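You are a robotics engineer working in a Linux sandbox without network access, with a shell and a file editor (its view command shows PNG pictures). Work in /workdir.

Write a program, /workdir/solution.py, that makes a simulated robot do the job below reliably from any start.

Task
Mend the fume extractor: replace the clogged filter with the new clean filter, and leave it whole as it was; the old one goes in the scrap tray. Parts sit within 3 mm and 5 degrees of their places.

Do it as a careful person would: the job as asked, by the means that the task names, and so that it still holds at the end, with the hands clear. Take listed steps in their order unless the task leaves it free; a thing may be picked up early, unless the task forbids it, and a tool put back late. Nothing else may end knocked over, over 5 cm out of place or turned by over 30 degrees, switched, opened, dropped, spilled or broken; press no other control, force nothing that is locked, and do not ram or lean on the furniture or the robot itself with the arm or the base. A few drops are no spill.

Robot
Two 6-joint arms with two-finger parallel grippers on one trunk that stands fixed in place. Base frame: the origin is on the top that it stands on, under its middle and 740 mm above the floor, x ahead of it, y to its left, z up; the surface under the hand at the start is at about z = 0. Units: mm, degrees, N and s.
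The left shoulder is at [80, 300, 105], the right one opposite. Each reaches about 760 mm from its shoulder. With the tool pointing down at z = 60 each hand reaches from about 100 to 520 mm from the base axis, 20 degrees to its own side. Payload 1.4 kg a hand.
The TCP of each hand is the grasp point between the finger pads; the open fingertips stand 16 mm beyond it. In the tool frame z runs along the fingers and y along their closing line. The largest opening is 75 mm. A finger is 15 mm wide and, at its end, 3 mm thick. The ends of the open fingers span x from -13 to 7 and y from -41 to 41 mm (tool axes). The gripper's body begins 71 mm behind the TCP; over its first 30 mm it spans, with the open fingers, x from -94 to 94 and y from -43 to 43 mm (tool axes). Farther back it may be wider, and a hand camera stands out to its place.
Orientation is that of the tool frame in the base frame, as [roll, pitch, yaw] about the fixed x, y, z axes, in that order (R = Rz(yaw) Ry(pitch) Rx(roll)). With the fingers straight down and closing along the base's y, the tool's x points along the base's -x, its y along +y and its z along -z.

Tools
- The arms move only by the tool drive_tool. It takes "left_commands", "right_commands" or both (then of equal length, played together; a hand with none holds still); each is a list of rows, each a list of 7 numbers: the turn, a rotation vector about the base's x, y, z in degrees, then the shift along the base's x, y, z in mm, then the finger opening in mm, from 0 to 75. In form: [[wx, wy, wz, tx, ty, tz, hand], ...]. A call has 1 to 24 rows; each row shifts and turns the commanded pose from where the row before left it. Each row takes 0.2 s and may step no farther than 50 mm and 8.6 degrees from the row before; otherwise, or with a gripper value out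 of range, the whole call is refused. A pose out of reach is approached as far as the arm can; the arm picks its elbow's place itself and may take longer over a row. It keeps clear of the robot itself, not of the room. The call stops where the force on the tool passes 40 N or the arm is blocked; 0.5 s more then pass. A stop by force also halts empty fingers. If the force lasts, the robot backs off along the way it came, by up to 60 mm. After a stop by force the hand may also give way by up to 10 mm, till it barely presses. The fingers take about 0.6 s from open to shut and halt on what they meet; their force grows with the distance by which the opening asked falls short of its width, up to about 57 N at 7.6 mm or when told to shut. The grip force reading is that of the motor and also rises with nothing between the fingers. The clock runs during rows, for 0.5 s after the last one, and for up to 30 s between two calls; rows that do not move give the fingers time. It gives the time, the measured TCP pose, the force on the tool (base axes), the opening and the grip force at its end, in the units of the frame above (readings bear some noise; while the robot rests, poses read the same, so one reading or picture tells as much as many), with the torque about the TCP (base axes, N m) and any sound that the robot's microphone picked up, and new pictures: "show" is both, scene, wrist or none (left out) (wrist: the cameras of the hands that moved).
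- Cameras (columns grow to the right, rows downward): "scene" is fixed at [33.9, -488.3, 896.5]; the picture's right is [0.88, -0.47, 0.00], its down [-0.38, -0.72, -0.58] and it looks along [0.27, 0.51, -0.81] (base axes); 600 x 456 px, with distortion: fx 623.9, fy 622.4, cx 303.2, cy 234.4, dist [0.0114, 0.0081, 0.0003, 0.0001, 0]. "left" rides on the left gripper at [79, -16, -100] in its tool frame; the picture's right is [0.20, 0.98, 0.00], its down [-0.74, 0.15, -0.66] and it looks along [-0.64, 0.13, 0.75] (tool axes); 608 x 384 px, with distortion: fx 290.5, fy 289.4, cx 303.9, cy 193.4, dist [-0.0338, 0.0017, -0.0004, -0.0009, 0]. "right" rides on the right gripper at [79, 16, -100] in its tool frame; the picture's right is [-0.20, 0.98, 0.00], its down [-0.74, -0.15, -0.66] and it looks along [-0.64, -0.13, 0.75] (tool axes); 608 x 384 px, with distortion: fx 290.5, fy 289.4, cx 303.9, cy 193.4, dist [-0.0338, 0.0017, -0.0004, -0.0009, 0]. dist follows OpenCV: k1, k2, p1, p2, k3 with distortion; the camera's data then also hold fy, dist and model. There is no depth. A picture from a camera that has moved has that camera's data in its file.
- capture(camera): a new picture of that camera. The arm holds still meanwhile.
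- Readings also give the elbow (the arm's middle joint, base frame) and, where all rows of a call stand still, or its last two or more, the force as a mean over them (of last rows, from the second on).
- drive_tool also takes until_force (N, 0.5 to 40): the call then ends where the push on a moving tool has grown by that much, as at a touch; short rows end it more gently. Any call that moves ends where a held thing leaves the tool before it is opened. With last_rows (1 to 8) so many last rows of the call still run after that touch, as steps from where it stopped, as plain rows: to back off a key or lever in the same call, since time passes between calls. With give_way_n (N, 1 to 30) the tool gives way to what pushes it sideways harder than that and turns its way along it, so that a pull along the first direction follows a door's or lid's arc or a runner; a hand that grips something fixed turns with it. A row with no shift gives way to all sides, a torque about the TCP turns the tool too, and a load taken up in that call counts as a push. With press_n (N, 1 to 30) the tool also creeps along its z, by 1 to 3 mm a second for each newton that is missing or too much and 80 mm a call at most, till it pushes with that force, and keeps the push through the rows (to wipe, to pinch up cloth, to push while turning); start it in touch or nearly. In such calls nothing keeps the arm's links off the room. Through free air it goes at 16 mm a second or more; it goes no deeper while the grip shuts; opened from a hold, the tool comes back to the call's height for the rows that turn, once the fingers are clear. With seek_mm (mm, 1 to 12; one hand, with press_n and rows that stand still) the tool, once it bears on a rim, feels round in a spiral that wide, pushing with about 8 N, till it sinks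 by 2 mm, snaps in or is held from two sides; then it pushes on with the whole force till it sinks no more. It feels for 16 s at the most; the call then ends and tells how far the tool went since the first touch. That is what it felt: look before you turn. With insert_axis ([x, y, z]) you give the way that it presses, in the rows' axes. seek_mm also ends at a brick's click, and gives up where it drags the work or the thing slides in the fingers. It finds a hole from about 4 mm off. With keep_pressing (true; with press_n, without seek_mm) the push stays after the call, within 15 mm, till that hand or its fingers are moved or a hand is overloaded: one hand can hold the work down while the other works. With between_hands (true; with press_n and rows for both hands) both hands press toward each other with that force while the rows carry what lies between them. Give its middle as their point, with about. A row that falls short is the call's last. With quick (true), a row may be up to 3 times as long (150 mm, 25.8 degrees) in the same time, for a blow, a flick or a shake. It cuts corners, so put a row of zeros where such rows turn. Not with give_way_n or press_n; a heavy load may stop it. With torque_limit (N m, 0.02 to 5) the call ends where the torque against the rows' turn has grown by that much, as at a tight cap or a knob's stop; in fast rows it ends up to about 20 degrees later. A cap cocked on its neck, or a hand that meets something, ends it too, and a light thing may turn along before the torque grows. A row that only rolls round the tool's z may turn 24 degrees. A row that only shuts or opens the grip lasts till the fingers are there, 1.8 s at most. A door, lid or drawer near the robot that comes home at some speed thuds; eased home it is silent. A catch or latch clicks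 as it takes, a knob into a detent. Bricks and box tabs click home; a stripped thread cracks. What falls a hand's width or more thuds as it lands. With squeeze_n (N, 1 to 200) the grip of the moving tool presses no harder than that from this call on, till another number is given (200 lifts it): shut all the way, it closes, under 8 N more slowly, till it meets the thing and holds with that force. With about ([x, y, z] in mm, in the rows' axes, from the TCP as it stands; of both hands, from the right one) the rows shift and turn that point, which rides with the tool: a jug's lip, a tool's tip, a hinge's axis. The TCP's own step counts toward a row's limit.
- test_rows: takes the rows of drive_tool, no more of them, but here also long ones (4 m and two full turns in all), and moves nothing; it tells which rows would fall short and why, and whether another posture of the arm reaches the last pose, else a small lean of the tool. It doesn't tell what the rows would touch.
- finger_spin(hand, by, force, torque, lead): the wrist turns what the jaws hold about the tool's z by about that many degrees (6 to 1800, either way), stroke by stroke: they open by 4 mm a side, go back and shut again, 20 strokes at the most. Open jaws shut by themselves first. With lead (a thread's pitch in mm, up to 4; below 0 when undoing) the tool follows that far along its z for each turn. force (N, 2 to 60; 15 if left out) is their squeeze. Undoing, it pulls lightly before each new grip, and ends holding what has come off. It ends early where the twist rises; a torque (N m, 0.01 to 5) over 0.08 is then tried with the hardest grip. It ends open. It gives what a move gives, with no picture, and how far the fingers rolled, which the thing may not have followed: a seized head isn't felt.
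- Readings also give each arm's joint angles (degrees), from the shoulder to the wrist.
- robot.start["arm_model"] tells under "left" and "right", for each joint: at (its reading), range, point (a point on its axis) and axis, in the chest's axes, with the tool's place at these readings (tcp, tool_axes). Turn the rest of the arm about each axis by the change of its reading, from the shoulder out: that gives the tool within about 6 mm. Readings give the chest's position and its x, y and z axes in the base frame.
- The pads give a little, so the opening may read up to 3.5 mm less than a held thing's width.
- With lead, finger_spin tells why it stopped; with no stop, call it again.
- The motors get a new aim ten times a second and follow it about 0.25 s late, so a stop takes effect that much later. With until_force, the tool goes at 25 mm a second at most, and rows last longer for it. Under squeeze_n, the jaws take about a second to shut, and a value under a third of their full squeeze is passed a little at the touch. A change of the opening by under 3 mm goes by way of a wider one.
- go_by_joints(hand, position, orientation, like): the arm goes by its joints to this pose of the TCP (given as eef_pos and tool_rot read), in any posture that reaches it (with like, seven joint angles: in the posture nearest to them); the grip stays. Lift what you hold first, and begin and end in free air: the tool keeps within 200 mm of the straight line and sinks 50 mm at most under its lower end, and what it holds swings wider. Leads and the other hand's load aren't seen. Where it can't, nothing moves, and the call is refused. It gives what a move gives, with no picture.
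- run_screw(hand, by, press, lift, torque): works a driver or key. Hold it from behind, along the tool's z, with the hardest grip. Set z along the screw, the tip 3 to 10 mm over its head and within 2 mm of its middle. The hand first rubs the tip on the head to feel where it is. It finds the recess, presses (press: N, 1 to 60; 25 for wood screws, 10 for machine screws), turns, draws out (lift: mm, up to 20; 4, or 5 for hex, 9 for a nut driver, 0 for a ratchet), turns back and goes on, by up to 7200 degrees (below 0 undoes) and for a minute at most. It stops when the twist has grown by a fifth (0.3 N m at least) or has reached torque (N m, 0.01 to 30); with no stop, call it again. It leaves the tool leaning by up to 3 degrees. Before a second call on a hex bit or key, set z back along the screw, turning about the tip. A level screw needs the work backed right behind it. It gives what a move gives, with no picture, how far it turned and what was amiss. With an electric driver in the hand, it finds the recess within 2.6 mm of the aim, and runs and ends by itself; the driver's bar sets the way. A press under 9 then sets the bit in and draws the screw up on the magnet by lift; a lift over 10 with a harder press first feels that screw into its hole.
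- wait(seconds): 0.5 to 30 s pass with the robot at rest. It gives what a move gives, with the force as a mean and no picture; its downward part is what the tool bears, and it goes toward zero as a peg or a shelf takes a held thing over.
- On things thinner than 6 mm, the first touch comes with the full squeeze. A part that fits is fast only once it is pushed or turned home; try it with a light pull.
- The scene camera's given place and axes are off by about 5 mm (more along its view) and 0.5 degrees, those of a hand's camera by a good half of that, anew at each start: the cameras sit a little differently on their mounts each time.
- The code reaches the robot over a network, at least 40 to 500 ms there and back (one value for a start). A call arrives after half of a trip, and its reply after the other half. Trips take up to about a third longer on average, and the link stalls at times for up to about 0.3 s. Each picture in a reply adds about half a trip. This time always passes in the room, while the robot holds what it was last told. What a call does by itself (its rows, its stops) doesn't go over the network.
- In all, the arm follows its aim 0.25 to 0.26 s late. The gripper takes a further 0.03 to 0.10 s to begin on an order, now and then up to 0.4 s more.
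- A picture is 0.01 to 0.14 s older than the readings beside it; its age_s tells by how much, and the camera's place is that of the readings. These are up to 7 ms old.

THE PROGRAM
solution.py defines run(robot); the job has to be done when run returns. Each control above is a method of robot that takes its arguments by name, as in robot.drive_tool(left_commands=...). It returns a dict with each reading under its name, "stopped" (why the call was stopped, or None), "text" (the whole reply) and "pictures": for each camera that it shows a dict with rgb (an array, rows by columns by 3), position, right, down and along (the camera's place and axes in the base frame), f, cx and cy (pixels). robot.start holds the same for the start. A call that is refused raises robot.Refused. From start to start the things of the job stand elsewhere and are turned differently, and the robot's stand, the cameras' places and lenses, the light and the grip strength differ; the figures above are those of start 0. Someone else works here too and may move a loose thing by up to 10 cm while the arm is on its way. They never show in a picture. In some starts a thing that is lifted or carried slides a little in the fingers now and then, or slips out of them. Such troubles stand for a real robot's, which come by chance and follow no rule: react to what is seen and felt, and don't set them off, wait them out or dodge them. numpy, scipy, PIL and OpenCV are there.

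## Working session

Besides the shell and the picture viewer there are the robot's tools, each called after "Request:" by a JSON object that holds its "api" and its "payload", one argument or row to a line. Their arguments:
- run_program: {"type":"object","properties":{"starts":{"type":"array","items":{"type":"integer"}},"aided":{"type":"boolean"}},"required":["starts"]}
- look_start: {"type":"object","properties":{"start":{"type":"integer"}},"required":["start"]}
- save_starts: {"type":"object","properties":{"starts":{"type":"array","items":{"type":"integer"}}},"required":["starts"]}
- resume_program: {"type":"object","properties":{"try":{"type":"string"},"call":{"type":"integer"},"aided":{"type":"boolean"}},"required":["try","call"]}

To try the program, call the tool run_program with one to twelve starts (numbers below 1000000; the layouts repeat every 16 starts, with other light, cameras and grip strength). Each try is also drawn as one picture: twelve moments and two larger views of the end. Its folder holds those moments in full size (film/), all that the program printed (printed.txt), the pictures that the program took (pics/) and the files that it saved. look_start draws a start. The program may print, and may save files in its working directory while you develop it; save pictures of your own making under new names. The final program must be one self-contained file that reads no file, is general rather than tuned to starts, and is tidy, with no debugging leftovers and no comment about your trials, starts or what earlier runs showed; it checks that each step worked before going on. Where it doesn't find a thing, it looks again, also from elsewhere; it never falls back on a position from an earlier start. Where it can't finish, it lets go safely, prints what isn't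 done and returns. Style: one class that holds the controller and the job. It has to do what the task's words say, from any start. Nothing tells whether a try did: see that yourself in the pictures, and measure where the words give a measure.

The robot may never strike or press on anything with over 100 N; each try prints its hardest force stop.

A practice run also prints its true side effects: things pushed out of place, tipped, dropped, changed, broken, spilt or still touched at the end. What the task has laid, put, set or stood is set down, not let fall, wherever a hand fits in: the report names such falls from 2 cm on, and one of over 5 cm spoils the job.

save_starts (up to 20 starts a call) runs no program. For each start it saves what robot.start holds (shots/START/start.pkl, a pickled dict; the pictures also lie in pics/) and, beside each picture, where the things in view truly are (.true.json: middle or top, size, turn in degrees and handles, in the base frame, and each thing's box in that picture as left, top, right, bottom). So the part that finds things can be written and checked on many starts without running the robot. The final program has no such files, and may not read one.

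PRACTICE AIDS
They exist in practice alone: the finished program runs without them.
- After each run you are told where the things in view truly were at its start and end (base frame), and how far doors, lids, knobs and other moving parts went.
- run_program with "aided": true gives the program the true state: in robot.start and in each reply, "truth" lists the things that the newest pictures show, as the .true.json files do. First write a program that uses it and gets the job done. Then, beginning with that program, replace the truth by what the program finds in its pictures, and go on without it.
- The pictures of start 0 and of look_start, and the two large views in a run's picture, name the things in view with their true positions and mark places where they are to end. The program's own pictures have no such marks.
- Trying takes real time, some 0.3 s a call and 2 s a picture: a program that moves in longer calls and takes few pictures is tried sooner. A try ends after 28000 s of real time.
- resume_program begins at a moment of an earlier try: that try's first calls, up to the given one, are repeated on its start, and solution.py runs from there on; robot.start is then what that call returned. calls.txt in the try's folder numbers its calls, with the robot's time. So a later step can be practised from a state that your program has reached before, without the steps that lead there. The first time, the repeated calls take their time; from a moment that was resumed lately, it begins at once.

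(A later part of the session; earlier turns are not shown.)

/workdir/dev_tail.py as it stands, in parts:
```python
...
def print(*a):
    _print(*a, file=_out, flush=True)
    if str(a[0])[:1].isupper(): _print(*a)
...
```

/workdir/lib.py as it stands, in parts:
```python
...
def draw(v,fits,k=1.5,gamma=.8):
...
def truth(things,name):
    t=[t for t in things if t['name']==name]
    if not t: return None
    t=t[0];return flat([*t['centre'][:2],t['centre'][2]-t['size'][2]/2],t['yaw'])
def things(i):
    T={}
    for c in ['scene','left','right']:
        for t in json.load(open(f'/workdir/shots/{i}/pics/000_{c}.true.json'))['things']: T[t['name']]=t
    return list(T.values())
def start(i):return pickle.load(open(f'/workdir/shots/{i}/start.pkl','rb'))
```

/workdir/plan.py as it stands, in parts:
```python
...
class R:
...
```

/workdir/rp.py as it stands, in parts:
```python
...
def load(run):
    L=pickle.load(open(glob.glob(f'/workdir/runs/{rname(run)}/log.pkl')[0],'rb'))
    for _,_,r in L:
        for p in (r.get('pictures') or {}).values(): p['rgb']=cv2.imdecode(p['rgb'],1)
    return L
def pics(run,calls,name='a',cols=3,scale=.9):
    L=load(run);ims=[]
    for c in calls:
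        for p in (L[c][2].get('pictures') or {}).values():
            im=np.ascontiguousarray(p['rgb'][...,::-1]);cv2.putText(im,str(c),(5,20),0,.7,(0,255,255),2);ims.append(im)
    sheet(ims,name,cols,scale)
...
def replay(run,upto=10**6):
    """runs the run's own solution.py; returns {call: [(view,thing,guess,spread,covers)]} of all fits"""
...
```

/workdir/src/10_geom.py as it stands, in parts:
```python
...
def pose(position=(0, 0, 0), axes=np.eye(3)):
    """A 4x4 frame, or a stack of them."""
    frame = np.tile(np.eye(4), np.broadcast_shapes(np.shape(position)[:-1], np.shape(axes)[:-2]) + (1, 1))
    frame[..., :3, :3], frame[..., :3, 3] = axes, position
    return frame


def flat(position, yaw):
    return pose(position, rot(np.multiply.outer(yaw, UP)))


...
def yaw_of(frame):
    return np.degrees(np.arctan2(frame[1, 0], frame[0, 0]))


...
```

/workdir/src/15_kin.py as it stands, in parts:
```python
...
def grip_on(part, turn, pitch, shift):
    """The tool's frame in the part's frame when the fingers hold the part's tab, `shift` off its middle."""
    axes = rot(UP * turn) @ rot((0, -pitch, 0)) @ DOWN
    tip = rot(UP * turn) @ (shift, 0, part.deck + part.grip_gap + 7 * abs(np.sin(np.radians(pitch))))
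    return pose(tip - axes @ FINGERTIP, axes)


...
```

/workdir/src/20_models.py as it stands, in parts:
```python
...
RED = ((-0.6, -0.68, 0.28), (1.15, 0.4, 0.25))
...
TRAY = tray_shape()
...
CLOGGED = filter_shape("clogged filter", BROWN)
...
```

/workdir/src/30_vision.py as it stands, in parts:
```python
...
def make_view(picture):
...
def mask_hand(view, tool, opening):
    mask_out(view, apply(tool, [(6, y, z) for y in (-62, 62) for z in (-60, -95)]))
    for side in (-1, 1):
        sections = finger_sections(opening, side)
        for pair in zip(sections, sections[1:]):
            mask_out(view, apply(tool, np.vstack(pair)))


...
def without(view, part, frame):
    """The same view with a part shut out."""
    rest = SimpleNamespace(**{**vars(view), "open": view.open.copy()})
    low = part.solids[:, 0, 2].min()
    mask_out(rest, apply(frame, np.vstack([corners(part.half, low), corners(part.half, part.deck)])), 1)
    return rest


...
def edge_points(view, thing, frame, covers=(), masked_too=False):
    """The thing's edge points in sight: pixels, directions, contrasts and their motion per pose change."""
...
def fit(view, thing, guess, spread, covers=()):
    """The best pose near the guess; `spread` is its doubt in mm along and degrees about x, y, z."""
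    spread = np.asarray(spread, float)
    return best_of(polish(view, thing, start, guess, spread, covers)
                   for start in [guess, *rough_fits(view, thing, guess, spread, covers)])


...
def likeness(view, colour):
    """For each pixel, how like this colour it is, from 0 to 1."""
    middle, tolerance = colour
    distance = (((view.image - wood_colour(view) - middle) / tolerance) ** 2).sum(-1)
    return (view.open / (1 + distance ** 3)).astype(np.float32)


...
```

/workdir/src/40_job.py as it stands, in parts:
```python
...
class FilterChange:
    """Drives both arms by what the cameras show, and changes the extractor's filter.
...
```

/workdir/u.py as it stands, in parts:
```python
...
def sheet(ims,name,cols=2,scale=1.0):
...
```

Request:
{"api": "run_program", "payload": {
  "starts": [107,111,100],
  "aided": true
}}

```text
start 107: the program ran to its end; ended at 262 s after 193 calls; force stops 0; side effects: none; picture: runs/013_start107/film.png
truly, at the start (base frame, mm): fume extractor middle [184.0, -84.0, 46.0], turned -25.0 degrees; clean filter middle [221.0, 213.0, 22.0], turned -95.0 degrees; intake grille middle [184.0, -84.0, 100.0], turned -25.0 degrees; clogged filter middle [184.0, -84.0, 67.0], turned -25.0 degrees; scrap top [446.0, -276.0, 4.0], turned -77.0 degrees; scrap tray middle [446.0, -276.0, 14.0], turned -77.0 degrees; blue parts board middle [292.0, 206.0, 5.0], turned -95.0 degrees; extractor leaflet middle [587.0, 84.0, 133.0], turned -88.0 degrees; blue plug middle [269.0, 540.0, 6.0], turned 90.0 degrees; orange t-shirt middle [464.0, -609.0, 39.0], its own corners (two of the hem, then the upper outer ends) [[440.0, -549.0, 5.0], [487.0, -600.0, 5.0], [454.0, -717.0, 5.0], [425.0, -634.0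, 5.0]], the middle of its top edge [443.0, -625.0, 81.0], 17% lying open; washing basket middle [372.0, -628.0, 43.0], turned -90.0 degrees; green plug middle [143.0, 545.0, 6.0], turned 90.0 degrees; white plug middle [101.0, 569.0, 6.0], turned 90.0 degrees
truly, at the end (base frame, mm): fume extractor middle [184.0, -84.0, 46.0], turned -25.0 degrees; clean filter middle [184.0, -83.0, 67.0], turned -25.0 degrees; intake grille middle [184.0, -84.0, 100.0], turned -26.0 degrees; clogged filter middle [447.0, -281.0, 21.0], turned -78.0 degrees; blue parts board middle [292.0, 206.0, 5.0], turned -95.0 degrees; blue plug middle [269.0, 540.0, 6.0], turned 90.0 degrees; scrap tray middle [446.0, -276.0, 14.0], turned -77.0 degrees; red plug middle [227.0, 552.0, 6.0], turned 90.0 degrees; green plug middle [143.0, 545.0, 6.0], turned 90.0 degrees; orange plug middle [185.0, 580.0, 6.0], turned 90.0 degrees; green t-shirt middle [257.0, -638.0, 39.0], its own corners (two of the hem, then the upper outer ends) [[338.0, -643.0, 6.0], [262.0, -661.0, 5.0], [241.0, -540.0, 5.0], [318.0, -711.0, 7.0]], the middle of its top edge [165.0, -585.0, 6.0], 17% lying open; washing basket middle [372.0, -628.0, 43.0], turned -90.0 degrees; orange t-shirt middle [464.0, -609.0, 39.0], its own corners (two of the hem, then the upper outer ends) [[440.0, -549.0, 5.0], [487.0, -600.0, 5.0], [454.0, -717.0, 5.0], [425.0, -634.0, 5.0]], the middle of its top edge [443.0, -625.0, 81.0], 17% lying open; extractor leaflet middle [587.0, 84.0, 133.0], turned -88.0 degrees
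Trying again: something lies under the grille.
Trying again: the grille slipped out of the fingers.
Trying again: the grille slipped out of the fingers.
Trying again: the grille slipped out of the fingers.
Trying again: the grille slipped out of the fingers.
The filter is changed.

start 111: the program ran to its end; ended at 238 s after 154 calls; force stops 0; side effects: none; picture: runs/013_start111/film.png
truly, at the start (base frame, mm): fume extractor middle [361.0, -32.0, 46.0], turned -58.0 degrees; clean filter middle [312.0, 231.0, 22.0], turned -109.0 degrees; intake grille middle [361.0, -32.0, 100.0], turned -58.0 degrees; clogged filter middle [361.0, -32.0, 67.0], turned -58.0 degrees; scrap top [346.0, -280.0, 4.0], turned -94.0 degrees; scrap tray middle [346.0, -280.0, 14.0], turned -94.0 degrees; blue parts board middle [310.0, 236.0, 5.0], turned -88.0 degrees; extractor leaflet middle [584.0, -107.0, 133.0], turned -88.0 degrees; blue plug middle [269.0, 540.0, 6.0], turned 90.0 degrees; orange t-shirt middle [464.0, -609.0, 39.0], its own corners (two of the hem, then the upper outer ends) [[440.0, -549.0, 5.0], [487.0, -600.0, 5.0], [454.0, -717.0, 5.0], [425.0, -634.0, 5.0]], the middle of its top edge [443.0, -625.0, 81.0], 17% lying open; washing basket middle [372.0, -628.0, 43.0], turned -90.0 degrees; green t-shirt middle [257.0, -638.0, 39.0], its own corners (two of the hem, then the upper outer ends) [[338.0, -643.0, 6.0], [262.0, -661.0, 5.0], [241.0, -540.0, 5.0], [318.0, -711.0, 7.0]], the middle of its top edge [165.0, -585.0, 6.0], 17% lying open
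truly, at the end (base frame, mm): fume extractor middle [361.0, -32.0, 46.0], turned -58.0 degrees; clean filter middle [361.0, -32.0, 67.0], turned 123.0 degrees; intake grille middle [361.0, -32.0, 100.0], turned -58.0 degrees; clogged filter middle [346.0, -298.0, 21.0], turned -95.0 degrees; scrap top [346.0, -280.0, 4.0], turned -94.0 degrees; scrap tray middle [346.0, -280.0, 14.0], turned -94.0 degrees; blue parts board middle [310.0, 236.0, 5.0], turned -88.0 degrees; blue plug middle [269.0, 540.0, 6.0], turned 90.0 degrees; green t-shirt middle [257.0, -638.0, 39.0], its own corners (two of the hem, then the upper outer ends) [[338.0, -643.0, 6.0], [262.0, -661.0, 5.0], [241.0, -540.0, 5.0], [318.0, -711.0, 7.0]], the middle of its top edge [165.0, -585.0, 6.0], 17% lying open; washing basket middle [372.0, -628.0, 43.0], turned -90.0 degrees; orange t-shirt middle [464.0, -609.0, 39.0], its own corners (two of the hem, then the upper outer ends) [[440.0, -549.0, 5.0], [487.0, -600.0, 5.0], [454.0, -717.0, 5.0], [425.0, -634.0, 5.0]], the middle of its top edge [443.0, -625.0, 81.0], 17% lying open; extractor leaflet middle [584.0, -107.0, 133.0], turned -88.0 degrees
The filter is changed.

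start 100: the program ran to its end; ended at 214 s after 120 calls; force stops 0; side effects: none; picture: runs/013_start100/film.png
truly, at the start (base frame, mm): fume extractor middle [319.0, 18.0, 46.0], turned -107.0 degrees; clean filter middle [267.0, 249.0, 22.0], turned -21.0 degrees; intake grille middle [319.0, 18.0, 100.0], turned -107.0 degrees; clogged filter middle [319.0, 18.0, 67.0], turned -107.0 degrees; scrap top [368.0, -218.0, 4.0], turned -93.0 degrees; scrap tray middle [368.0, -218.0, 14.0], turned -93.0 degrees; blue parts board middle [306.0, 232.0, 5.0], turned -101.0 degrees; orange t-shirt middle [464.0, -559.0, 39.0], its own corners (two of the hem, then the upper outer ends) [[440.0, -499.0, 5.0], [487.0, -550.0, 5.0], [454.0, -667.0, 5.0], [425.0, -584.0, 5.0]], the middle of its top edge [443.0, -575.0, 81.0], 17% lying open; washing basket middle [372.0, -578.0, 43.0], turned -90.0 degrees; extractor leaflet middle [591.0, 34.0, 133.0], turned -89.0 degrees; green t-shirt middle [257.0, -588.0, 39.0], its own corners (two of the hem, then the upper outer ends) [[338.0, -593.0, 6.0], [262.0, -611.0, 5.0], [241.0, -490.0, 5.0], [318.0, -661.0, 7.0]], the middle of its top edge [165.0, -535.0, 6.0], 17% lying open; blue plug middle [269.0, 590.0, 6.0], turned 90.0 degrees; red plug middle [227.0, 602.0, 6.0], turned 90.0 degrees; green plug middle [143.0, 595.0, 6.0], turned 90.0 degrees; orange plug middle [185.0, 630.0, 6.0], turned 90.0 degrees
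truly, at the end (base frame, mm): fume extractor middle [319.0, 18.0, 46.0], turned -107.0 degrees; clean filter middle [319.0, 19.0, 67.0], turned -107.0 degrees; intake grille middle [319.0, 18.0, 100.0], turned -107.0 degrees; clogged filter middle [368.0, -222.0, 21.0], turned -93.0 degrees; scrap top [368.0, -218.0, 4.0], turned -93.0 degrees; blue parts board middle [306.0, 232.0, 5.0], turned -101.0 degrees; scrap tray middle [368.0, -218.0, 14.0], turned -93.0 degrees; green t-shirt middle [257.0, -588.0, 39.0], its own corners (two of the hem, then the upper outer ends) [[338.0, -593.0, 6.0], [262.0, -611.0, 5.0], [241.0, -490.0, 5.0], [318.0, -661.0, 7.0]], the middle of its top edge [165.0, -535.0, 6.0], 17% lying open; washing basket middle [372.0, -578.0, 43.0], turned -90.0 degrees; orange t-shirt middle [464.0, -559.0, 39.0], its own corners (two of the hem, then the upper outer ends) [[440.0, -499.0, 5.0], [487.0, -550.0, 5.0], [454.0, -667.0, 5.0], [425.0, -584.0, 5.0]], the middle of its top edge [443.0, -575.0, 81.0], 17% lying open
Trying again: the grille is not where it was.
The filter is changed.
```

```bash
cd /workdir; cut -c1-190 runs/013_start107/dev.txt | grep -v -E "^  #[0-9]+ t[0-9]+ (clogged|clean f)" | head -120; grep -E "route|Trying|found|scrap t" runs/013_start100/dev.txt runs/013_start111/dev.txt -h | cut -c1-150
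```

```text
#12 t16 found extractor [191.1 -95.3   0.3] 154/1 scrap tray [ 447.3 -285.8   -0.2] 102/0 clean filter [223.4 205.2   3.1] 84/0
#13 t16 route grille right pitch 0 value 2.5 goal [ 245. -315.    0.] 90 True
  #17 t30 extract s0.69 sc120 at [182.1 -80.2  -1.1] tilt 0.4 yaw 156.7
  cal right [ 0.  -0.1 -0.1  0.1  0.3 -0. ] z -0.1 tilt 0.0 [ 0.2  3.4 -0.1]
#18 t30 route grille right pitch 0 value 4.3 goal [395. -90.   0.] 90 True
  #20 t35 grille s0.70 sc111 at [184.2 -80.   86.1] tilt 0.2 yaw 156.6 | tip [-1.4 -0.8 33.1]
  #22 t37 grille s0.71 sc107 at [183.8 -79.7  86.3] tilt 0.3 yaw 156.6 | tip [-0.1  0.  13.7]
  #24 t38 grille s0.70 sc98 at [183.9 -80.   86.4] tilt 0.3 yaw 156.5 | tip [0.6 0.8 1.8]
#25 t40 shut 11.1 58.1
   #26 None ['heard: pop'] [0.4, -0.2, -1.0]
#28 t41 route grille right pitch -0 value 4.2 goal [395. -90.   0.] 90 True
   #32 stopped in row 3 (right hand): touch  [-0.3, -0.7, -0.3]
   #33 stopped in row 4 (right hand): touch  [-0.9, -0.4, -1.5]
   #34 stopped in row 4 (right hand): touch  [-0.9, 0.1, -0.6]
Trying again: something lies under the grille.
#36 t54 route grille right pitch -0 value 3.7 goal [395. -45.   0.] 90 True
   #37 stopped in row 7 (right hand): the held thing left the tool  [0.1, 0.3, -0.2]
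Trying again: the grille slipped out of the fingers.
#40 t57 found grille [395.3 -70.7   0.8] 89/0
#41 t57 route grille right pitch 0 value 2.9 goal [ 230. -300.    0.] 90 True
  #43 t63 grille s0.67 sc81 at [394.7 -72.2   0. ] tilt 0.7 yaw 89.5 | tip [-21.1   0.4  66.2]
  cal right [ 0.  -0.2 -0.1 -0.1  0.  -0.1] z 0.9 tilt 0.3 [1.8 2.8 0.9]
#44 t63 route grille right pitch 0 value 3.0 goal [ 230. -300.    0.] 90 True
  #46 t67 grille s0.72 sc90 at [394.3 -68.5   0.9] tilt 0.1 yaw 89.8 | tip [-2.9 -1.7 31.9]
  #48 t69 grille s0.72 sc81 at [394.2 -68.7   1. ] tilt 0.2 yaw 89.7 | tip [ 0.5 -0.1 13.5]
  #50 t71 grille s0.71 sc78 at [394.2 -68.7   0.8] tilt 0.1 yaw 89.8 | tip [ 0.5 -0.4  2.5]
#51 t72 shut 11.1 57.7
#54 t74 route grille right pitch 1 value 2.7 goal [ 245. -315.    0.] 90 True
   #55 stopped in row 9 (right hand): the held thing left the tool  [-2.9, -1.6, -1.0]
Trying again: the grille slipped out of the fingers.
#58 t77 found grille [392.1 -68.8   0.8] 89/0
#59 t77 route grille right pitch 0 value 2.9 goal [ 230. -300.    0.] 90 True
  #61 t83 grille s0.66 sc79 at [394.6 -69.    0.9] tilt 0.3 yaw 89.8 | tip [-20.8   0.3  65. ]
  cal right [ 0.  -0.3 -0.2 -0.2 -0.1 -0.1] z 1.3 tilt 0.1 [1.8 4.6 1.3]
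#62 t83 route grille right pitch 0 value 3.0 goal [ 230. -300.    0.] 90 True
  #64 t87 grille s0.71 sc88 at [394.6 -67.8   1.2] tilt 0.2 yaw 89.8 | tip [-0.4 -1.6 32. ]
  #66 t89 grille s0.72 sc84 at [394.3 -67.7   1.3] tilt 0.3 yaw 89.8 | tip [ 0.4 -1.2 13.9]
  #68 t90 grille s0.73 sc80 at [394.6 -67.1   1.2] tilt 0.4 yaw 89.9 | tip [-0.4  1.6  1.7]
#69 t92 shut 11.1 58.4
#72 t93 route grille right pitch 1 value 2.7 goal [ 230. -300.    0.] 90 True
   held changed  -0.0   0.4  -3.2   0.2  -0.5  -0.0
Trying again: the grille slipped out of the fingers.
#78 t101 found grille [ 230.1 -300.3   -0.4] 89/0
#79 t101 route grille right pitch 0 value 4.0 goal [ 230. -300.    0.] 90 True
  #81 t107 grille s0.65 sc74 at [ 229.9 -300.4   -0.4] tilt 0.6 yaw 90.0 | tip [-23.8  -0.6  62.5]
  cal right [ 0.  -0.2 -0.4 -0.1 -0.4 -0.1] z 0.2 tilt 0.3 [3.5 3.  0.2]
#82 t107 route grille right pitch 0 value 4.1 goal [ 230. -300.    0.] 90 True
  #84 t112 grille s0.70 sc83 at [ 230.7 -298.    -0.1] tilt 0.1 yaw 90.2 | tip [-2.5  0.4 32.2]
  #86 t113 grille s0.69 sc77 at [ 230.8 -298.1   -0.3] tilt 0.3 yaw 90.2 | tip [ 1.1 -0.8 13.6]
  #88 t114 grille s0.67 sc65 at [ 230.7 -298.3   -0.2] tilt 0.3 yaw 90.1 | tip [0.6 1.1 3.4]
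#89 t116 shut 11.1 58.0
#92 t118 route grille right pitch 0 value 3.7 goal [ 245. -315.    0.] 90 True
   #93 stopped in row 6 (right hand): the held thing left the tool  [-0.3, 0.6, -0.1]
Trying again: the grille slipped out of the fingers.
#96 t121 found grille [ 236.2 -301.3    0.1] 90/0
#97 t121 route grille right pitch 0 value 3.9 goal [ 230. -300.    0.] 90 True
  #99 t127 grille s0.64 sc72 at [ 236.  -300.9    0.2] tilt 0.3 yaw 90.5 | tip [-21.9  -1.1  63.9]
  cal right [ 0.  -0.2 -0.5 -0.  -0.5 -0.1] z 0.5 tilt 0.1 [3.1 4.8 0.5]
#100 t127 route grille right pitch 0 value 4.1 goal [ 230. -300.    0.] 90 True
  #102 t131 grille s0.71 sc86 at [ 236.2 -299.8    0.2] tilt 0.1 yaw 90.5 | tip [-1.5  0.6 31.8]
  #104 t133 grille s0.68 sc73 at [ 236.3 -299.6    0.1] tilt 0.4 yaw 90.5 | tip [-0.   0.2 13.8]
  #106 t134 grille s0.66 sc64 at [ 236.2 -300.     0. ] tilt 0.3 yaw 90.4 | tip [0.1 0.8 2.3]
#107 t136 shut 11.1 58.3
#110 t137 route grille right pitch 0 value 3.9 goal [ 230. -300.    0.] 90 True
   #114 stopped in row 6 (right hand): touch  [0.2, 0.1, -0.3]
#114 t144 let go 230.2 -299.6   0.1   0.1  -0.3  89.8
  #117 t147 grille s0.69 sc87 at [ 229.9 -299.6    0.5] tilt 0.2 yaw 89.8 | tip [ 0.   0.6 44.1]
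#117 t147 route clogged filter right pitch 0 value 10.5 goal [ 447.3 -285.8    4. ] 103 True
  #119 t152 extract s0.71 sc107 at [180.8 -75.2   1.5] tilt 1.5 yaw 156.7
  cal right [ 0.  -0.1 -0.3  0.4  0.1 -0.1] z 0.6 tilt 0.7 [-1.9  3.8  0.6]
#119 t152 route clogged filter right pitch 0 value 12.6 goal [ 447.3 -285.8    4. ] 103 True
#126 t159 shut 9.0 58.2
#128 t161 route clogged filter right pitch -0 value 10.5 goal [ 447.3 -285.8    4. ] 103 True
  #130 t166 scrap t s0.96 sc29 at [ 448.3 -277.6   -1.8] tilt 1.0 yaw 104.4 | part -20.7   6.7  82.4  -1.0  -0.9  -1.5
   #132 stopped in row 7 (right hand): touch  [-2.8, 0.0, -0.5]
#132 t171 let go 448.8 -279.7   4.0  -0.2   0.1 104.1
#135 t174 route clean filter left pitch -8 value 7.6 goal [182.8 -80.3  50. ] 157 True
  cal left [ 0.   0.2  0.5  0.8 -0.4  0. ] z 3.2 tilt 0.0 [-6.3 -2.4 -1.8]
#138 t185 route clean filter left pitch -8 value 10.5 goal [182.8 -80.3  50. ] 157 True
#145 t192 shut 9.0 58.0
#147 t193 route clean filter left pitch -8 value 10.5 goal [182.8 -80.3  50. ] 157 True
  #149 t199 extract s0.85 sc62 at [175.3 -92.9   2.2] tilt 1.4 yaw 155.2 | part  -7.9  38.5 114.2   2.2   2.7   1.2
  cal left [ 0.   0.4  0.7  1.3 -0.1 -0.7] z 0.4 tilt 0.4 [-7.1 -3.8  0.4]
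  #152 t203 extract s0.88 sc47 at [178.2 -86.4  -0.7] tilt 0.2 yaw 154.8 | part   2.9   0.1 102.2   0.3   0.0  -0.3
  #154 t204 extract s0.88 sc46 at [178.4 -86.7  -1. ] tilt 0.1 yaw 154.8 | part   0.1  -0.4 102.0   0.5   0.4   0.0
  #156 t206 extract s0.90 sc62 at [178.4 -86.5  -0.8] tilt 0.0 yaw 154.8 | part  -0.6   0.2  97.0   0.6   0.0  -0.1
   #157 stopped in row 14 (left hand): touch  [-0.5, 1.9, -1.0]
  #158 t209 extract s0.72 sc71 at [177.1 -86.8  -0.4] tilt 0.2 yaw 154.6 | part  -0.1  -0.9  51.1  -0.0  -0.9   0.1
   #159 stopped in row 7 (left hand): touch  [-1.1, 0.0, -0.4]
  #160 t212 extract s0.72 sc70 at [176.5 -87.2  -0.1] tilt 0.3 yaw 154.5 | part  -0.3  -0.8  50.0   0.4   0.1   0.1
#160 t212 let go 177.0 -86.5  49.9  -0.3   0.8 154.6
  #163 t215 extract s0.75 sc77 at [176.3 -87.3  -0.4] tilt 0.2 yaw 154.5
#163 t215 route grille right pitch 0 value 10.5 goal [176.3 -87.   86. ] 154 True
  #166 t226 grille s0.64 sc74 at [ 227.1 -302.8   -0. ] tilt 1.0 yaw 90.0 | tip [-19.6  -1.7  64.9]
  cal right [ 0.  -0.1 -0.4  0.2 -0.4 -0.1] z 0.4 tilt 0.4 [2.1 3.4 0.4]
#166 t226 route grille right pitch 0 value 12.6 goal [176.3 -87.   86. ] 154 True
  #168 t228 grille s0.71 sc87 at [ 229.3 -300.2    0.3] tilt 0.4 yaw 90.0 | tip [ 0.4  0.2 31.3]
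  #170 t230 grille s0.69 sc76 at [ 229.4 -300.1   -0. ] tilt 0.2 yaw 89.9 | tip [ 0.6 -0.3 14. ]
  #172 t231 grille s0.65 sc63 at [ 229.2 -300.7   -0.4] tilt 0.2 yaw 89.7 | tip [ 0.3 -0.   3.5]
#173 t233 shut 11.1 58.6
#175 t234 route grille right pitch 0 value 10.5 goal [176.3 -87.   86. ] 154 True
  #177 t239 extract s0.79 sc63 at [179.3 -74.6   0.5] tilt 1.6 yaw 157.1 | part   0.5  60.7 114.5   0.3   1.1  -3.5
  cal right [ 0.  -0.  -0.4  0.8  0.1 -0.2] z -0.3 tilt 0.7 [-3.4  4.2 -0.3]
  #180 t244 extract s0.87 sc15 at [183.3 -81.4   1.1] tilt 0.7 yaw 156.3 | part   2.0  -2.0 102.5   0.6  -0.3   1.0
  #182 t245 extract s0.87 sc19 at [183.6 -81.2   1.4] tilt 0.6 yaw 156.3 | part   0.8  -0.0  96.2   0.6  -0.4   0.5
  #184 t247 extract s0.88 sc20 at [182.9 -80.9   1.2] tilt 0.5 yaw 156.4 | part  -0.6   0.5  95.5  -0.2  -0.1  -0.4
   #185 stopped in row 5 (right hand): touch  [-0.2, 1.2, 0.4]
  #186 t249 extract s0.87 sc37 at [183.3 -82.4   1. ] tilt 0.3 yaw 156.6 | part  -0.0  -0.1  87.6  -1.2  -0.3  -0.6
   #187 stopped in row 4 (right hand): touch ['heard: snap'] [0.8, 1.2, 0.3]
  #188 t250 extract s0.89 sc39 at [183.8 -82.7   1. ] tilt 0.5 yaw 156.5 | part   0.1   0.1  86.2  -0.3  -0.2  -0.6
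#188 t250 let go 183.5 -82.1  87.3  -0.1   0.1 156.0
  #191 t254 grille s0.64 sc73 at [183.8 -82.9  87.3] tilt 0.2 yaw 156.0 | tip [ 0.3 -0.  47.2]
  #191 t254 extract s0.88 sc40 at [183.8 -83.1   0.7] tilt 0.3 yaw 156.6
The filter is changed.
#6 t7 found extractor [321.8  19.7  -1.3] 72/0 scrap tray [ 368.6 -218.7    1.6] 87/0 clean filter [267.9 251.2   3.9] 159/0
#7 t7 route grille right pitch -8 value 2.3 goal [155. -75.   0.] 120 True
#10 t18 route grille left pitch -8 value 2.3 goal [ 177.7 -103.3    0. ] 150 True
#15 t34 route grille left pitch 0 value 3.8 goal [ 177.7 -118.3    0. ] 150 True
#25 t48 route grille left pitch 0 value 3.7 goal [ 177.7 -118.3    0. ] 150 True
#32 t62 route clogged filter right pitch -8 value 7.0 goal [ 376.2 -216.9    4. ] 87 True
#36 t75 route clogged filter right pitch -16 value 8.4 goal [ 376.2 -216.9    4. ] 87 True
#45 t88 route clogged filter right pitch -16 value 10.5 goal [ 376.2 -216.9    4. ] 87 True
  #47 t92 scrap t s0.97 sc23 at [ 376.4 -218.2   -1.5] tilt 0.5 yaw 88.0 | part -13.2  -0.1  66.0   1.2   1.0  -0.6
#52 t101 route clean filter left pitch -8 value 8.4 goal [328.7  20.1  50. ] 73 True
#55 t110 route clean filter left pitch -8 value 10.5 goal [328.7  20.1  50. ] 73 True
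#64 t120 route clean filter left pitch -8 value 10.5 goal [328.7  20.1  50. ] 73 True
#82 t147 route grille left pitch 0 value 9.0 goal [312.3  13.4  86. ] 71 True
#84 t152 route grille left pitch 0 value 11.2 goal [312.3  13.4  86. ] 71 True
Trying again: the grille is not where it was.
#89 t155 found grille [142.9 -91.1   3.3] 152/0
#89 t155 route grille right pitch -8 value 8.4 goal [312.3  13.4  86. ] 71 True
#94 t172 route grille right pitch -8 value 10.5 goal [312.3  13.4  86. ] 71 True
#103 t184 route grille right pitch -8 value 10.5 goal [312.3  13.4  86. ] 71 True
#12 t17 found extractor [363.  -38.1  -3.5] 120/1 scrap tray [ 356. -310.    2.] 85/0 clean filter [322.2 207.6   3.7] 70/0
#13 t17 route grille right pitch 0 value 2.6 goal [ 215. -120.    0.] 120 True
#17 t30 route grille right pitch 0 value 3.2 goal [ 215. -120.    0.] 120 True
#27 t43 route grille right pitch 0 value 3.5 goal [ 200. -105.    0.] 120 True
#34 t57 route clogged filter right pitch 0 value 6.3 goal [ 355.8 -309.8    4. ] 85 True
#36 t62 route clogged filter right pitch 0 value 7.9 goal [ 355.8 -309.8    4. ] 85 True
#45 t74 route clogged filter right pitch -0 value 10.5 goal [ 355.8 -309.8    4. ] 85 True
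  #47 t78 scrap t s0.80 sc13 at [ 337.8 -295.4   -0.5] tilt 0.3 yaw 90.7 | part  -1.8 -18.8  78.5   0.1   1.7  -4.8
#52 t88 route clean filter left pitch -16 value 6.3 goal [354.8 -31.4  50. ] -53 True
#55 t98 route clean filter left pitch -16 value 8.4 goal [354.8 -31.4  50. ] -53 True
#64 t109 route clean filter left pitch -16 value 10.5 goal [354.8 -31.4  50. ] -53 True
#81 t137 route grille right pitch 0 value 9.5 goal [362.6 -37.5  86. ] 121 True
#84 t147 route grille right pitch 0 value 12.0 goal [362.6 -37.5  86. ] 121 True
#93 t158 route grille right pitch 0 value 10.4 goal [362.6 -37.5  86. ] 121 True
```

```bash
cd /workdir; python - <<'E'
from rp import *
L=load((13,107))
for k in list(range(25,38))+list(range(51,57))+list(range(69,76))+list(range(89,94))+list(range(107,115)):
    n,a,r=L[k]
    if n=='drive_tool':
        rows=np.array(a['right_commands']);print(k,len(rows),rows[:,:6].sum(0).round(0),'->',r['right_eef_pos'],r['right_tool_rot'],r['right_wrist_force'],r['right_opening'],r['right_grasp_force'],(r['stopped'] or '')[:50],[l for l in r['text'].split('\n') if 'heard' in l])
pics((13,107),[27,30,38,40,53,57,71,74,77],'a',3,.75)
E
```

```text
25 4 [0 0 0 0 0 0] -> [183.7, -80.3, 113.4] [179.9, 0.4, -23.4] [1.6, -0.3, 1.0] 11.1 58.1  []
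26 4 [ 0. -0.  0.  0.  0. 20.] -> [183.6, -80.1, 130.4] [179.9, 0.4, -23.3] [0.4, -0.2, -1.0] 11.1 57.9  ['heard: pop']
29 17 [  0.  -0. -67. 210. -10. -54.] -> [393.6, -89.3, 80.3] [-179.3, 1.0, -90.1] [-0.5, 1.2, 0.5] 11.1 57.9  []
31 5 [ -1.   1.   0.   1.  -2. -39.] -> [393.1, -90.6, 41.6] [179.3, 0.3, -90.1] [-0.6, 1.1, 1.0] 10.8 58.4  []
32 12 [  0.  -0.   0.   1.  -0. -39.] -> [392.7, -91.0, 42.0] [179.2, 0.2, -90.1] [-0.3, -0.7, -0.3] 10.8 57.9 stopped in row 3 (right hand): the force on the to []
33 12 [  0.  -0.   0.   1.   0. -39.] -> [391.7, -92.2, 42.2] [179.2, 0.2, -90.1] [-0.9, -0.4, -1.5] 10.8 58.2 stopped in row 4 (right hand): the force on the to []
34 12 [  0.  -0.   0.   2.   1. -39.] -> [392.4, -91.3, 42.1] [179.3, 0.3, -90.1] [-0.9, 0.1, -0.6] 10.8 58.0 stopped in row 4 (right hand): the force on the to []
35 4 [ 0. -0.  0.  0.  0. 25.] -> [393.2, -91.6, 61.8] [179.0, 0.0, -90.1] [0.4, -0.3, -1.2] 10.8 58.0  []
37 7 [ 0. -1.  0.  1. 46. 15.] -> [396.6, -46.7, 85.2] [180.0, 1.0, -90.0] [0.1, 0.3, -0.2] 0.0 39.4 stopped in row 7 (right hand): the held thing left []
51 4 [0 0 0 0 0 0] -> [393.3, -70.7, 26.6] [179.5, -0.5, -90.4] [0.2, -0.4, -0.4] 11.1 57.7  []
52 4 [ 0. -0.  0.  0.  0. 20.] -> [392.4, -71.8, 39.5] [178.9, -1.0, -90.4] [0.5, 0.2, -0.6] 11.1 57.9  []
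55 23 [   0.   -1.    0. -149. -244.   37.] -> [362.2, -119.9, 139.7] [179.2, -0.7, -86.3] [-2.9, -1.6, -1.0] 0.0 44.3 stopped in row 9 (right hand): the held thing left []
69 4 [0 0 0 0 0 0] -> [391.8, -70.8, 26.7] [179.2, -0.4, -90.4] [0.1, -0.2, 0.3] 11.1 58.4  []
70 4 [ 0. -0.  0.  0.  0. 20.] -> [391.4, -71.2, 39.7] [178.7, -0.8, -90.4] [0.4, 0.2, -1.1] 11.1 58.1  []
73 21 [   0.   -1.    0. -163. -231.   37.] -> [227.3, -299.8, 82.0] [179.7, -0.2, -90.0] [-0.1, -0.3, 0.7] 10.8 58.3  []
75 5 [ -1.  -0.  -0.   1.  -2. -38.] -> [227.9, -302.3, 44.6] [-179.9, -0.8, -90.3] [-0.3, -0.2, 1.0] 0.0 44.2  []
89 4 [0 0 0 0 0 0] -> [228.0, -301.0, 26.9] [179.3, -0.2, -89.8] [-0.1, 1.0, 1.6] 11.1 58.0  []
90 4 [ 0. -0.  0.  0.  0. 20.] -> [227.4, -301.1, 43.9] [179.1, -0.3, -89.7] [0.6, 0.2, -2.0] 11.1 58.5  []
93 6 [ -0.  -1.  -0.  15. -16.  33.] -> [243.1, -316.2, 80.1] [-180.0, -0.1, -90.3] [-0.3, 0.6, -0.1] 0.0 43.9 stopped in row 6 (right hand): the held thing left []
107 4 [0 0 0 0 0 0] -> [233.0, -303.6, 26.3] [179.6, -0.6, -89.8] [-0.6, 0.1, 1.2] 11.1 58.3  []
108 4 [ 0. -0.  0.  0.  0. 20.] -> [233.2, -304.0, 43.4] [179.2, -0.6, -89.9] [-0.4, 0.1, -1.1] 11.1 58.2  []
111 6 [-0. -1. -0. -6.  0. 33.] -> [227.6, -302.8, 78.6] [-179.8, -0.5, -90.2] [0.9, -0.2, -0.1] 11.1 58.2  []
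113 5 [ -1.   1.  -0.   0.  -1. -38.] -> [228.2, -303.5, 41.9] [179.8, -0.8, -90.5] [-0.2, -0.4, 0.1] 11.1 57.6  []
114 12 [ -0.   0.   0.  -1.  -0. -39.] -> [227.6, -303.5, 26.5] [179.7, -0.8, -90.5] [0.2, 0.1, -0.3] 11.1 57.9 stopped in row 6 (right hand): the force on the to []
```

View /workdir/v/a.png

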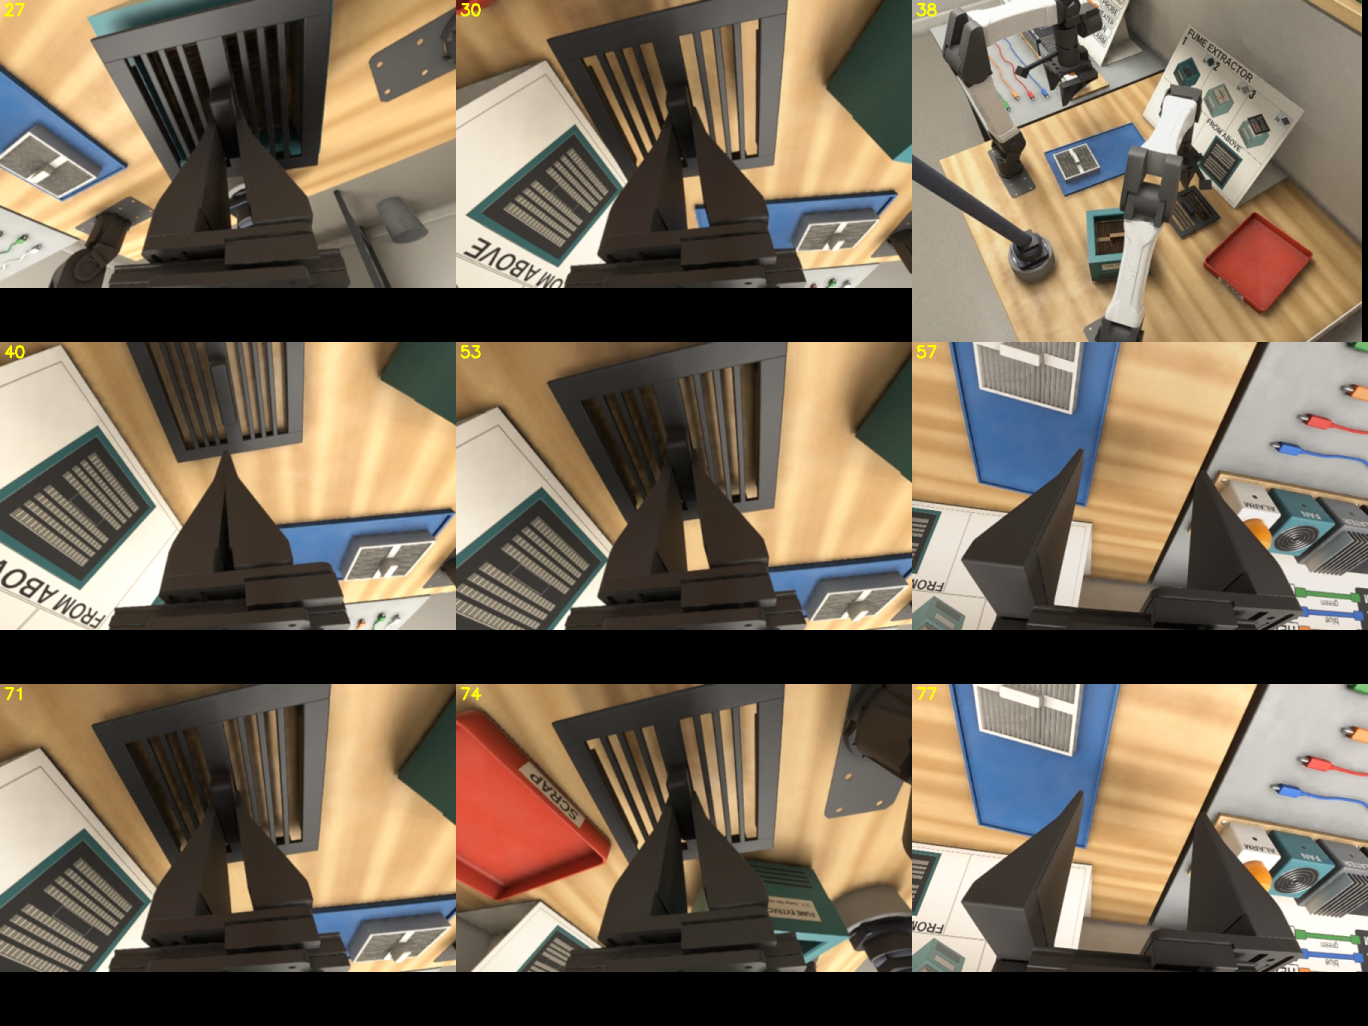

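```bash
cd /workdir; python - <<'E'
from rp import *
F,c=replay((13,111),51)
for k in (47,):
    for f in F[k]:
        if f.thing.name.startswith('scrap'):
            print(k,'guess',f.guess[:3,3].round(0),round(yaw_of(f.guess)),'->',None if not f.found else (f.found.frame[:3,3].round(0),round(yaw_of(f.found.frame)),round(f.found.support,2),round(f.found.score)))
f=[f for f in F[47] if f.thing.name.startswith('scrap')][0];v=f.view
T=truth(things(15),'scrap tray')
g=fit(v,TRAY,T,(10,10,6,2.5,2.5,5));print(g.frame[:3,3],g.support,g.score);vars(g).update(thing=TRAY,at=g.frame,covers=())
m=likeness(v,RED)
sheet([draw(v,[f.found],1.1),draw(v,[g],1.1),cv2.resize(cv2.cvtColor((m*255).astype(np.uint8),8),None,fx=1.1,fy=1.1)],'a',2,1)
E
```

```text
47 guess [ 356. -310.    2.] 85 -> (array([ 338., -295.,   -1.]), 91, np.float64(0.8), 14)
47 guess [ 300. -330.    0.] 170 -> None
47 guess [ 300. -330.    0.] -100 -> None
47 guess [ 300. -300.    0.] 90 -> None
47 guess [ 300. -300.    0.] 180 -> (array([ 320., -300.,   -5.]), -180, np.float64(0.75), 8)
47 guess [ 270. -320.    0.] 170 -> None
47 guess [ 270. -320.    0.] -100 -> None
47 guess [ 210. -280.    0.] 70 -> None
47 guess [ 210. -280.    0.] 160 -> None
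[ 337.7 -278.4   -0.9] 0.958802533354264 20.812206492429564
```

View /workdir/v/a.png

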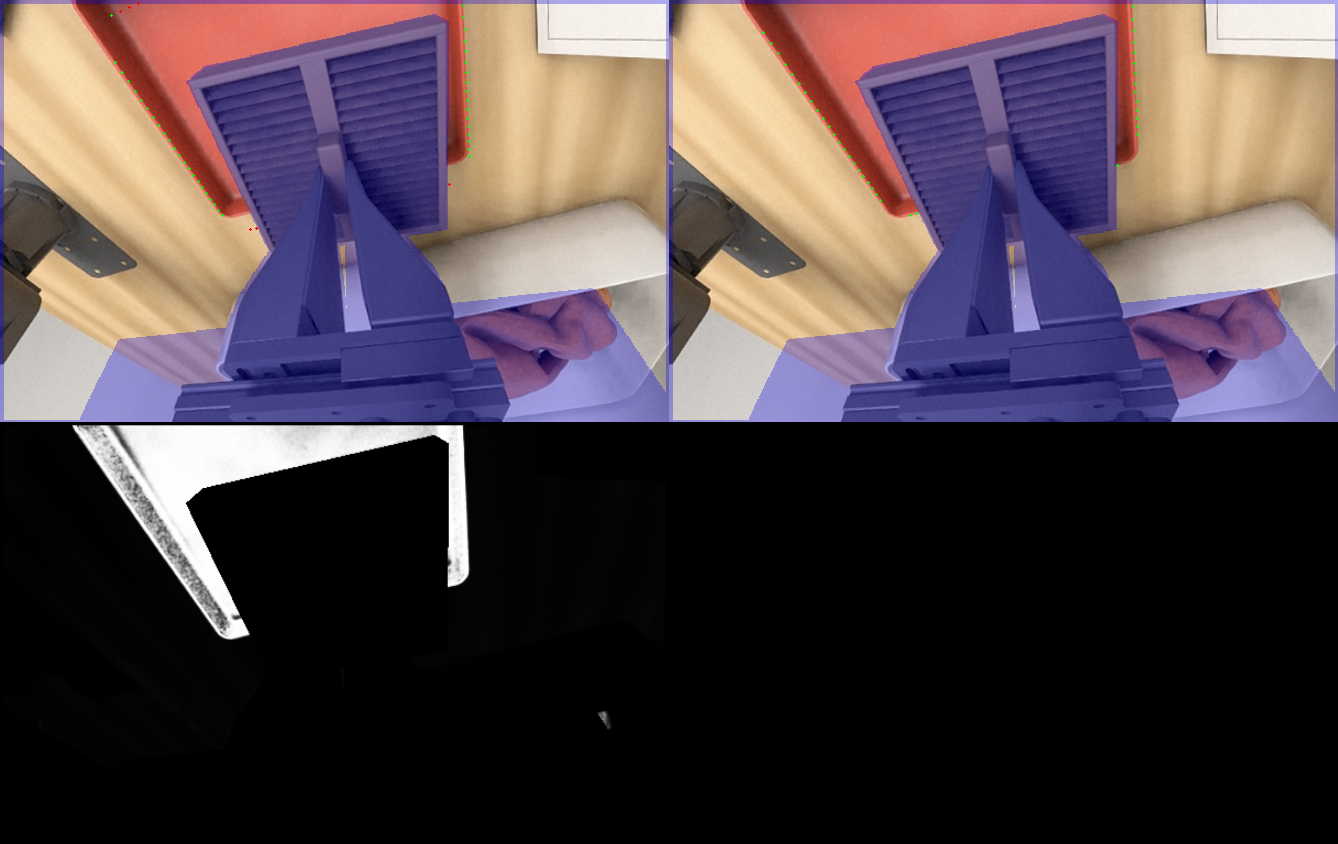

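```bash
cd /workdir; cat > t29.py <<'E'
from plan import *
c=FilterChange(R(0));arm=c.arms[1];v0=make_view(start(0)['pictures']['right']);rng=np.random.default_rng(0)
grip=grip_on(CLOGGED,0,0,0);held=inv(grip)
for h in (60,90):
  for sx,sy in((0,0),(15,0),(30,0),(45,0),(60,0),(75,0),(45,25),(45,-25),(60,25),(60,-25),(30,40),(30,-40),(0,50),(0,-50)):
    tool=flat((300,0,4+h),0)@grip@pose((sx,sy,0));v=SimpleNamespace(**vars(v0));v.open=v0.open.copy();v.frame=tool@arm.camera
    mask_hand(v,tool,9);v=without(v,CLOGGED,tool@held);N=[]
    for k in range(60):
        F=flat((300+rng.uniform(-30,30),rng.uniform(-30,30),0),90*(k%2)+rng.uniform(-6,6));e=edge_points(v,TRAY,F)
        m=e.motion[:,:2];x=np.abs(m[:,0])>np.abs(m[:,1])
        N.append([(x&(m[:,0]>0)).sum(),(x&(m[:,0]<0)).sum(),(~x&(m[:,1]>0)).sum(),(~x&(m[:,1]<0)).sum()])
    N=np.array(N);print(h,sx,sy,'mean',N.mean(0).round(),'worst10%% x %d y %d'%(np.percentile(N[:,:2].sum(1),10),np.percentile(N[:,2:].sum(1),10)),'pair',np.percentile(np.maximum(N[:,:2].min(1),N[:,2:].min(1)),10))
E
python t29.py
```

```text
60 0 0 mean [ 3.  4. 15. 19.] worst10% x 0 y 21 pair 4.0
60 15 0 mean [ 8.  5. 16. 20.] worst10% x 1 y 23 pair 3.0
60 30 0 mean [11.  6. 15. 22.] worst10% x 3 y 22 pair 4.0
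60 45 0 mean [ 9.  5. 14. 23.] worst10% x 4 y 29 pair 3.0
60 60 0 mean [ 8.  5. 13. 22.] worst10% x 1 y 22 pair 4.0
60 75 0 mean [ 5.  4. 13. 23.] worst10% x 1 y 29 pair 2.0
60 45 25 mean [11.  3. 23. 12.] worst10% x 2 y 22 pair 2.0
60 45 -25 mean [ 7.  9.  5. 25.] worst10% x 6 y 22 pair 3.0
60 60 25 mean [10.  3. 23. 14.] worst10% x 0 y 24 pair 2.0
60 60 -25 mean [10.  9.  4. 25.] worst10% x 7 y 22 pair 3.0
60 30 40 mean [12.  5. 25.  5.] worst10% x 3 y 22 pair 2.0
60 30 -40 mean [ 5. 10.  3. 23.] worst10% x 6 y 20 pair 2.0
60 0 50 mean [ 4.  7. 24.  3.] worst10% x 3 y 22 pair 1.0
60 0 -50 mean [ 1. 11.  4. 18.] worst10% x 6 y 17 pair 3.0
90 0 0 mean [ 2.  2. 13. 13.] worst10% x 0 y 18 pair 2.0
90 15 0 mean [ 5.  1. 11. 17.] worst10% x 0 y 19 pair 2.0
90 30 0 mean [ 9.  2. 10. 17.] worst10% x 0 y 21 pair 1.0
90 45 0 mean [12.  2.  9. 19.] worst10% x 1 y 20 pair 1.0
90 60 0 mean [ 9.  3. 10. 18.] worst10% x 1 y 22 pair 0.0
90 75 0 mean [ 5.  4.  7. 20.] worst10% x 0 y 20 pair 0.0
90 45 25 mean [14.  2. 19.  8.] worst10% x 0 y 9 pair 1.0
90 45 -25 mean [10.  6.  1. 25.] worst10% x 3 y 22 pair 1.9000000000000004
90 60 25 mean [11.  2. 20. 10.] worst10% x 0 y 22 pair 0.0
90 60 -25 mean [ 7.  8.  1. 25.] worst10% x 5 y 22 pair 0.0
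90 30 40 mean [13.  3. 25.  4.] worst10% x 2 y 22 pair 1.0
90 30 -40 mean [ 6.  7.  2. 23.] worst10% x 3 y 20 pair 2.0
90 0 50 mean [ 6.  4. 25.  2.] worst10% x 0 y 23 pair 1.9000000000000004
90 0 -50 mean [ 1.  8.  4. 18.] worst10% x 3 y 17 pair 3.0
```

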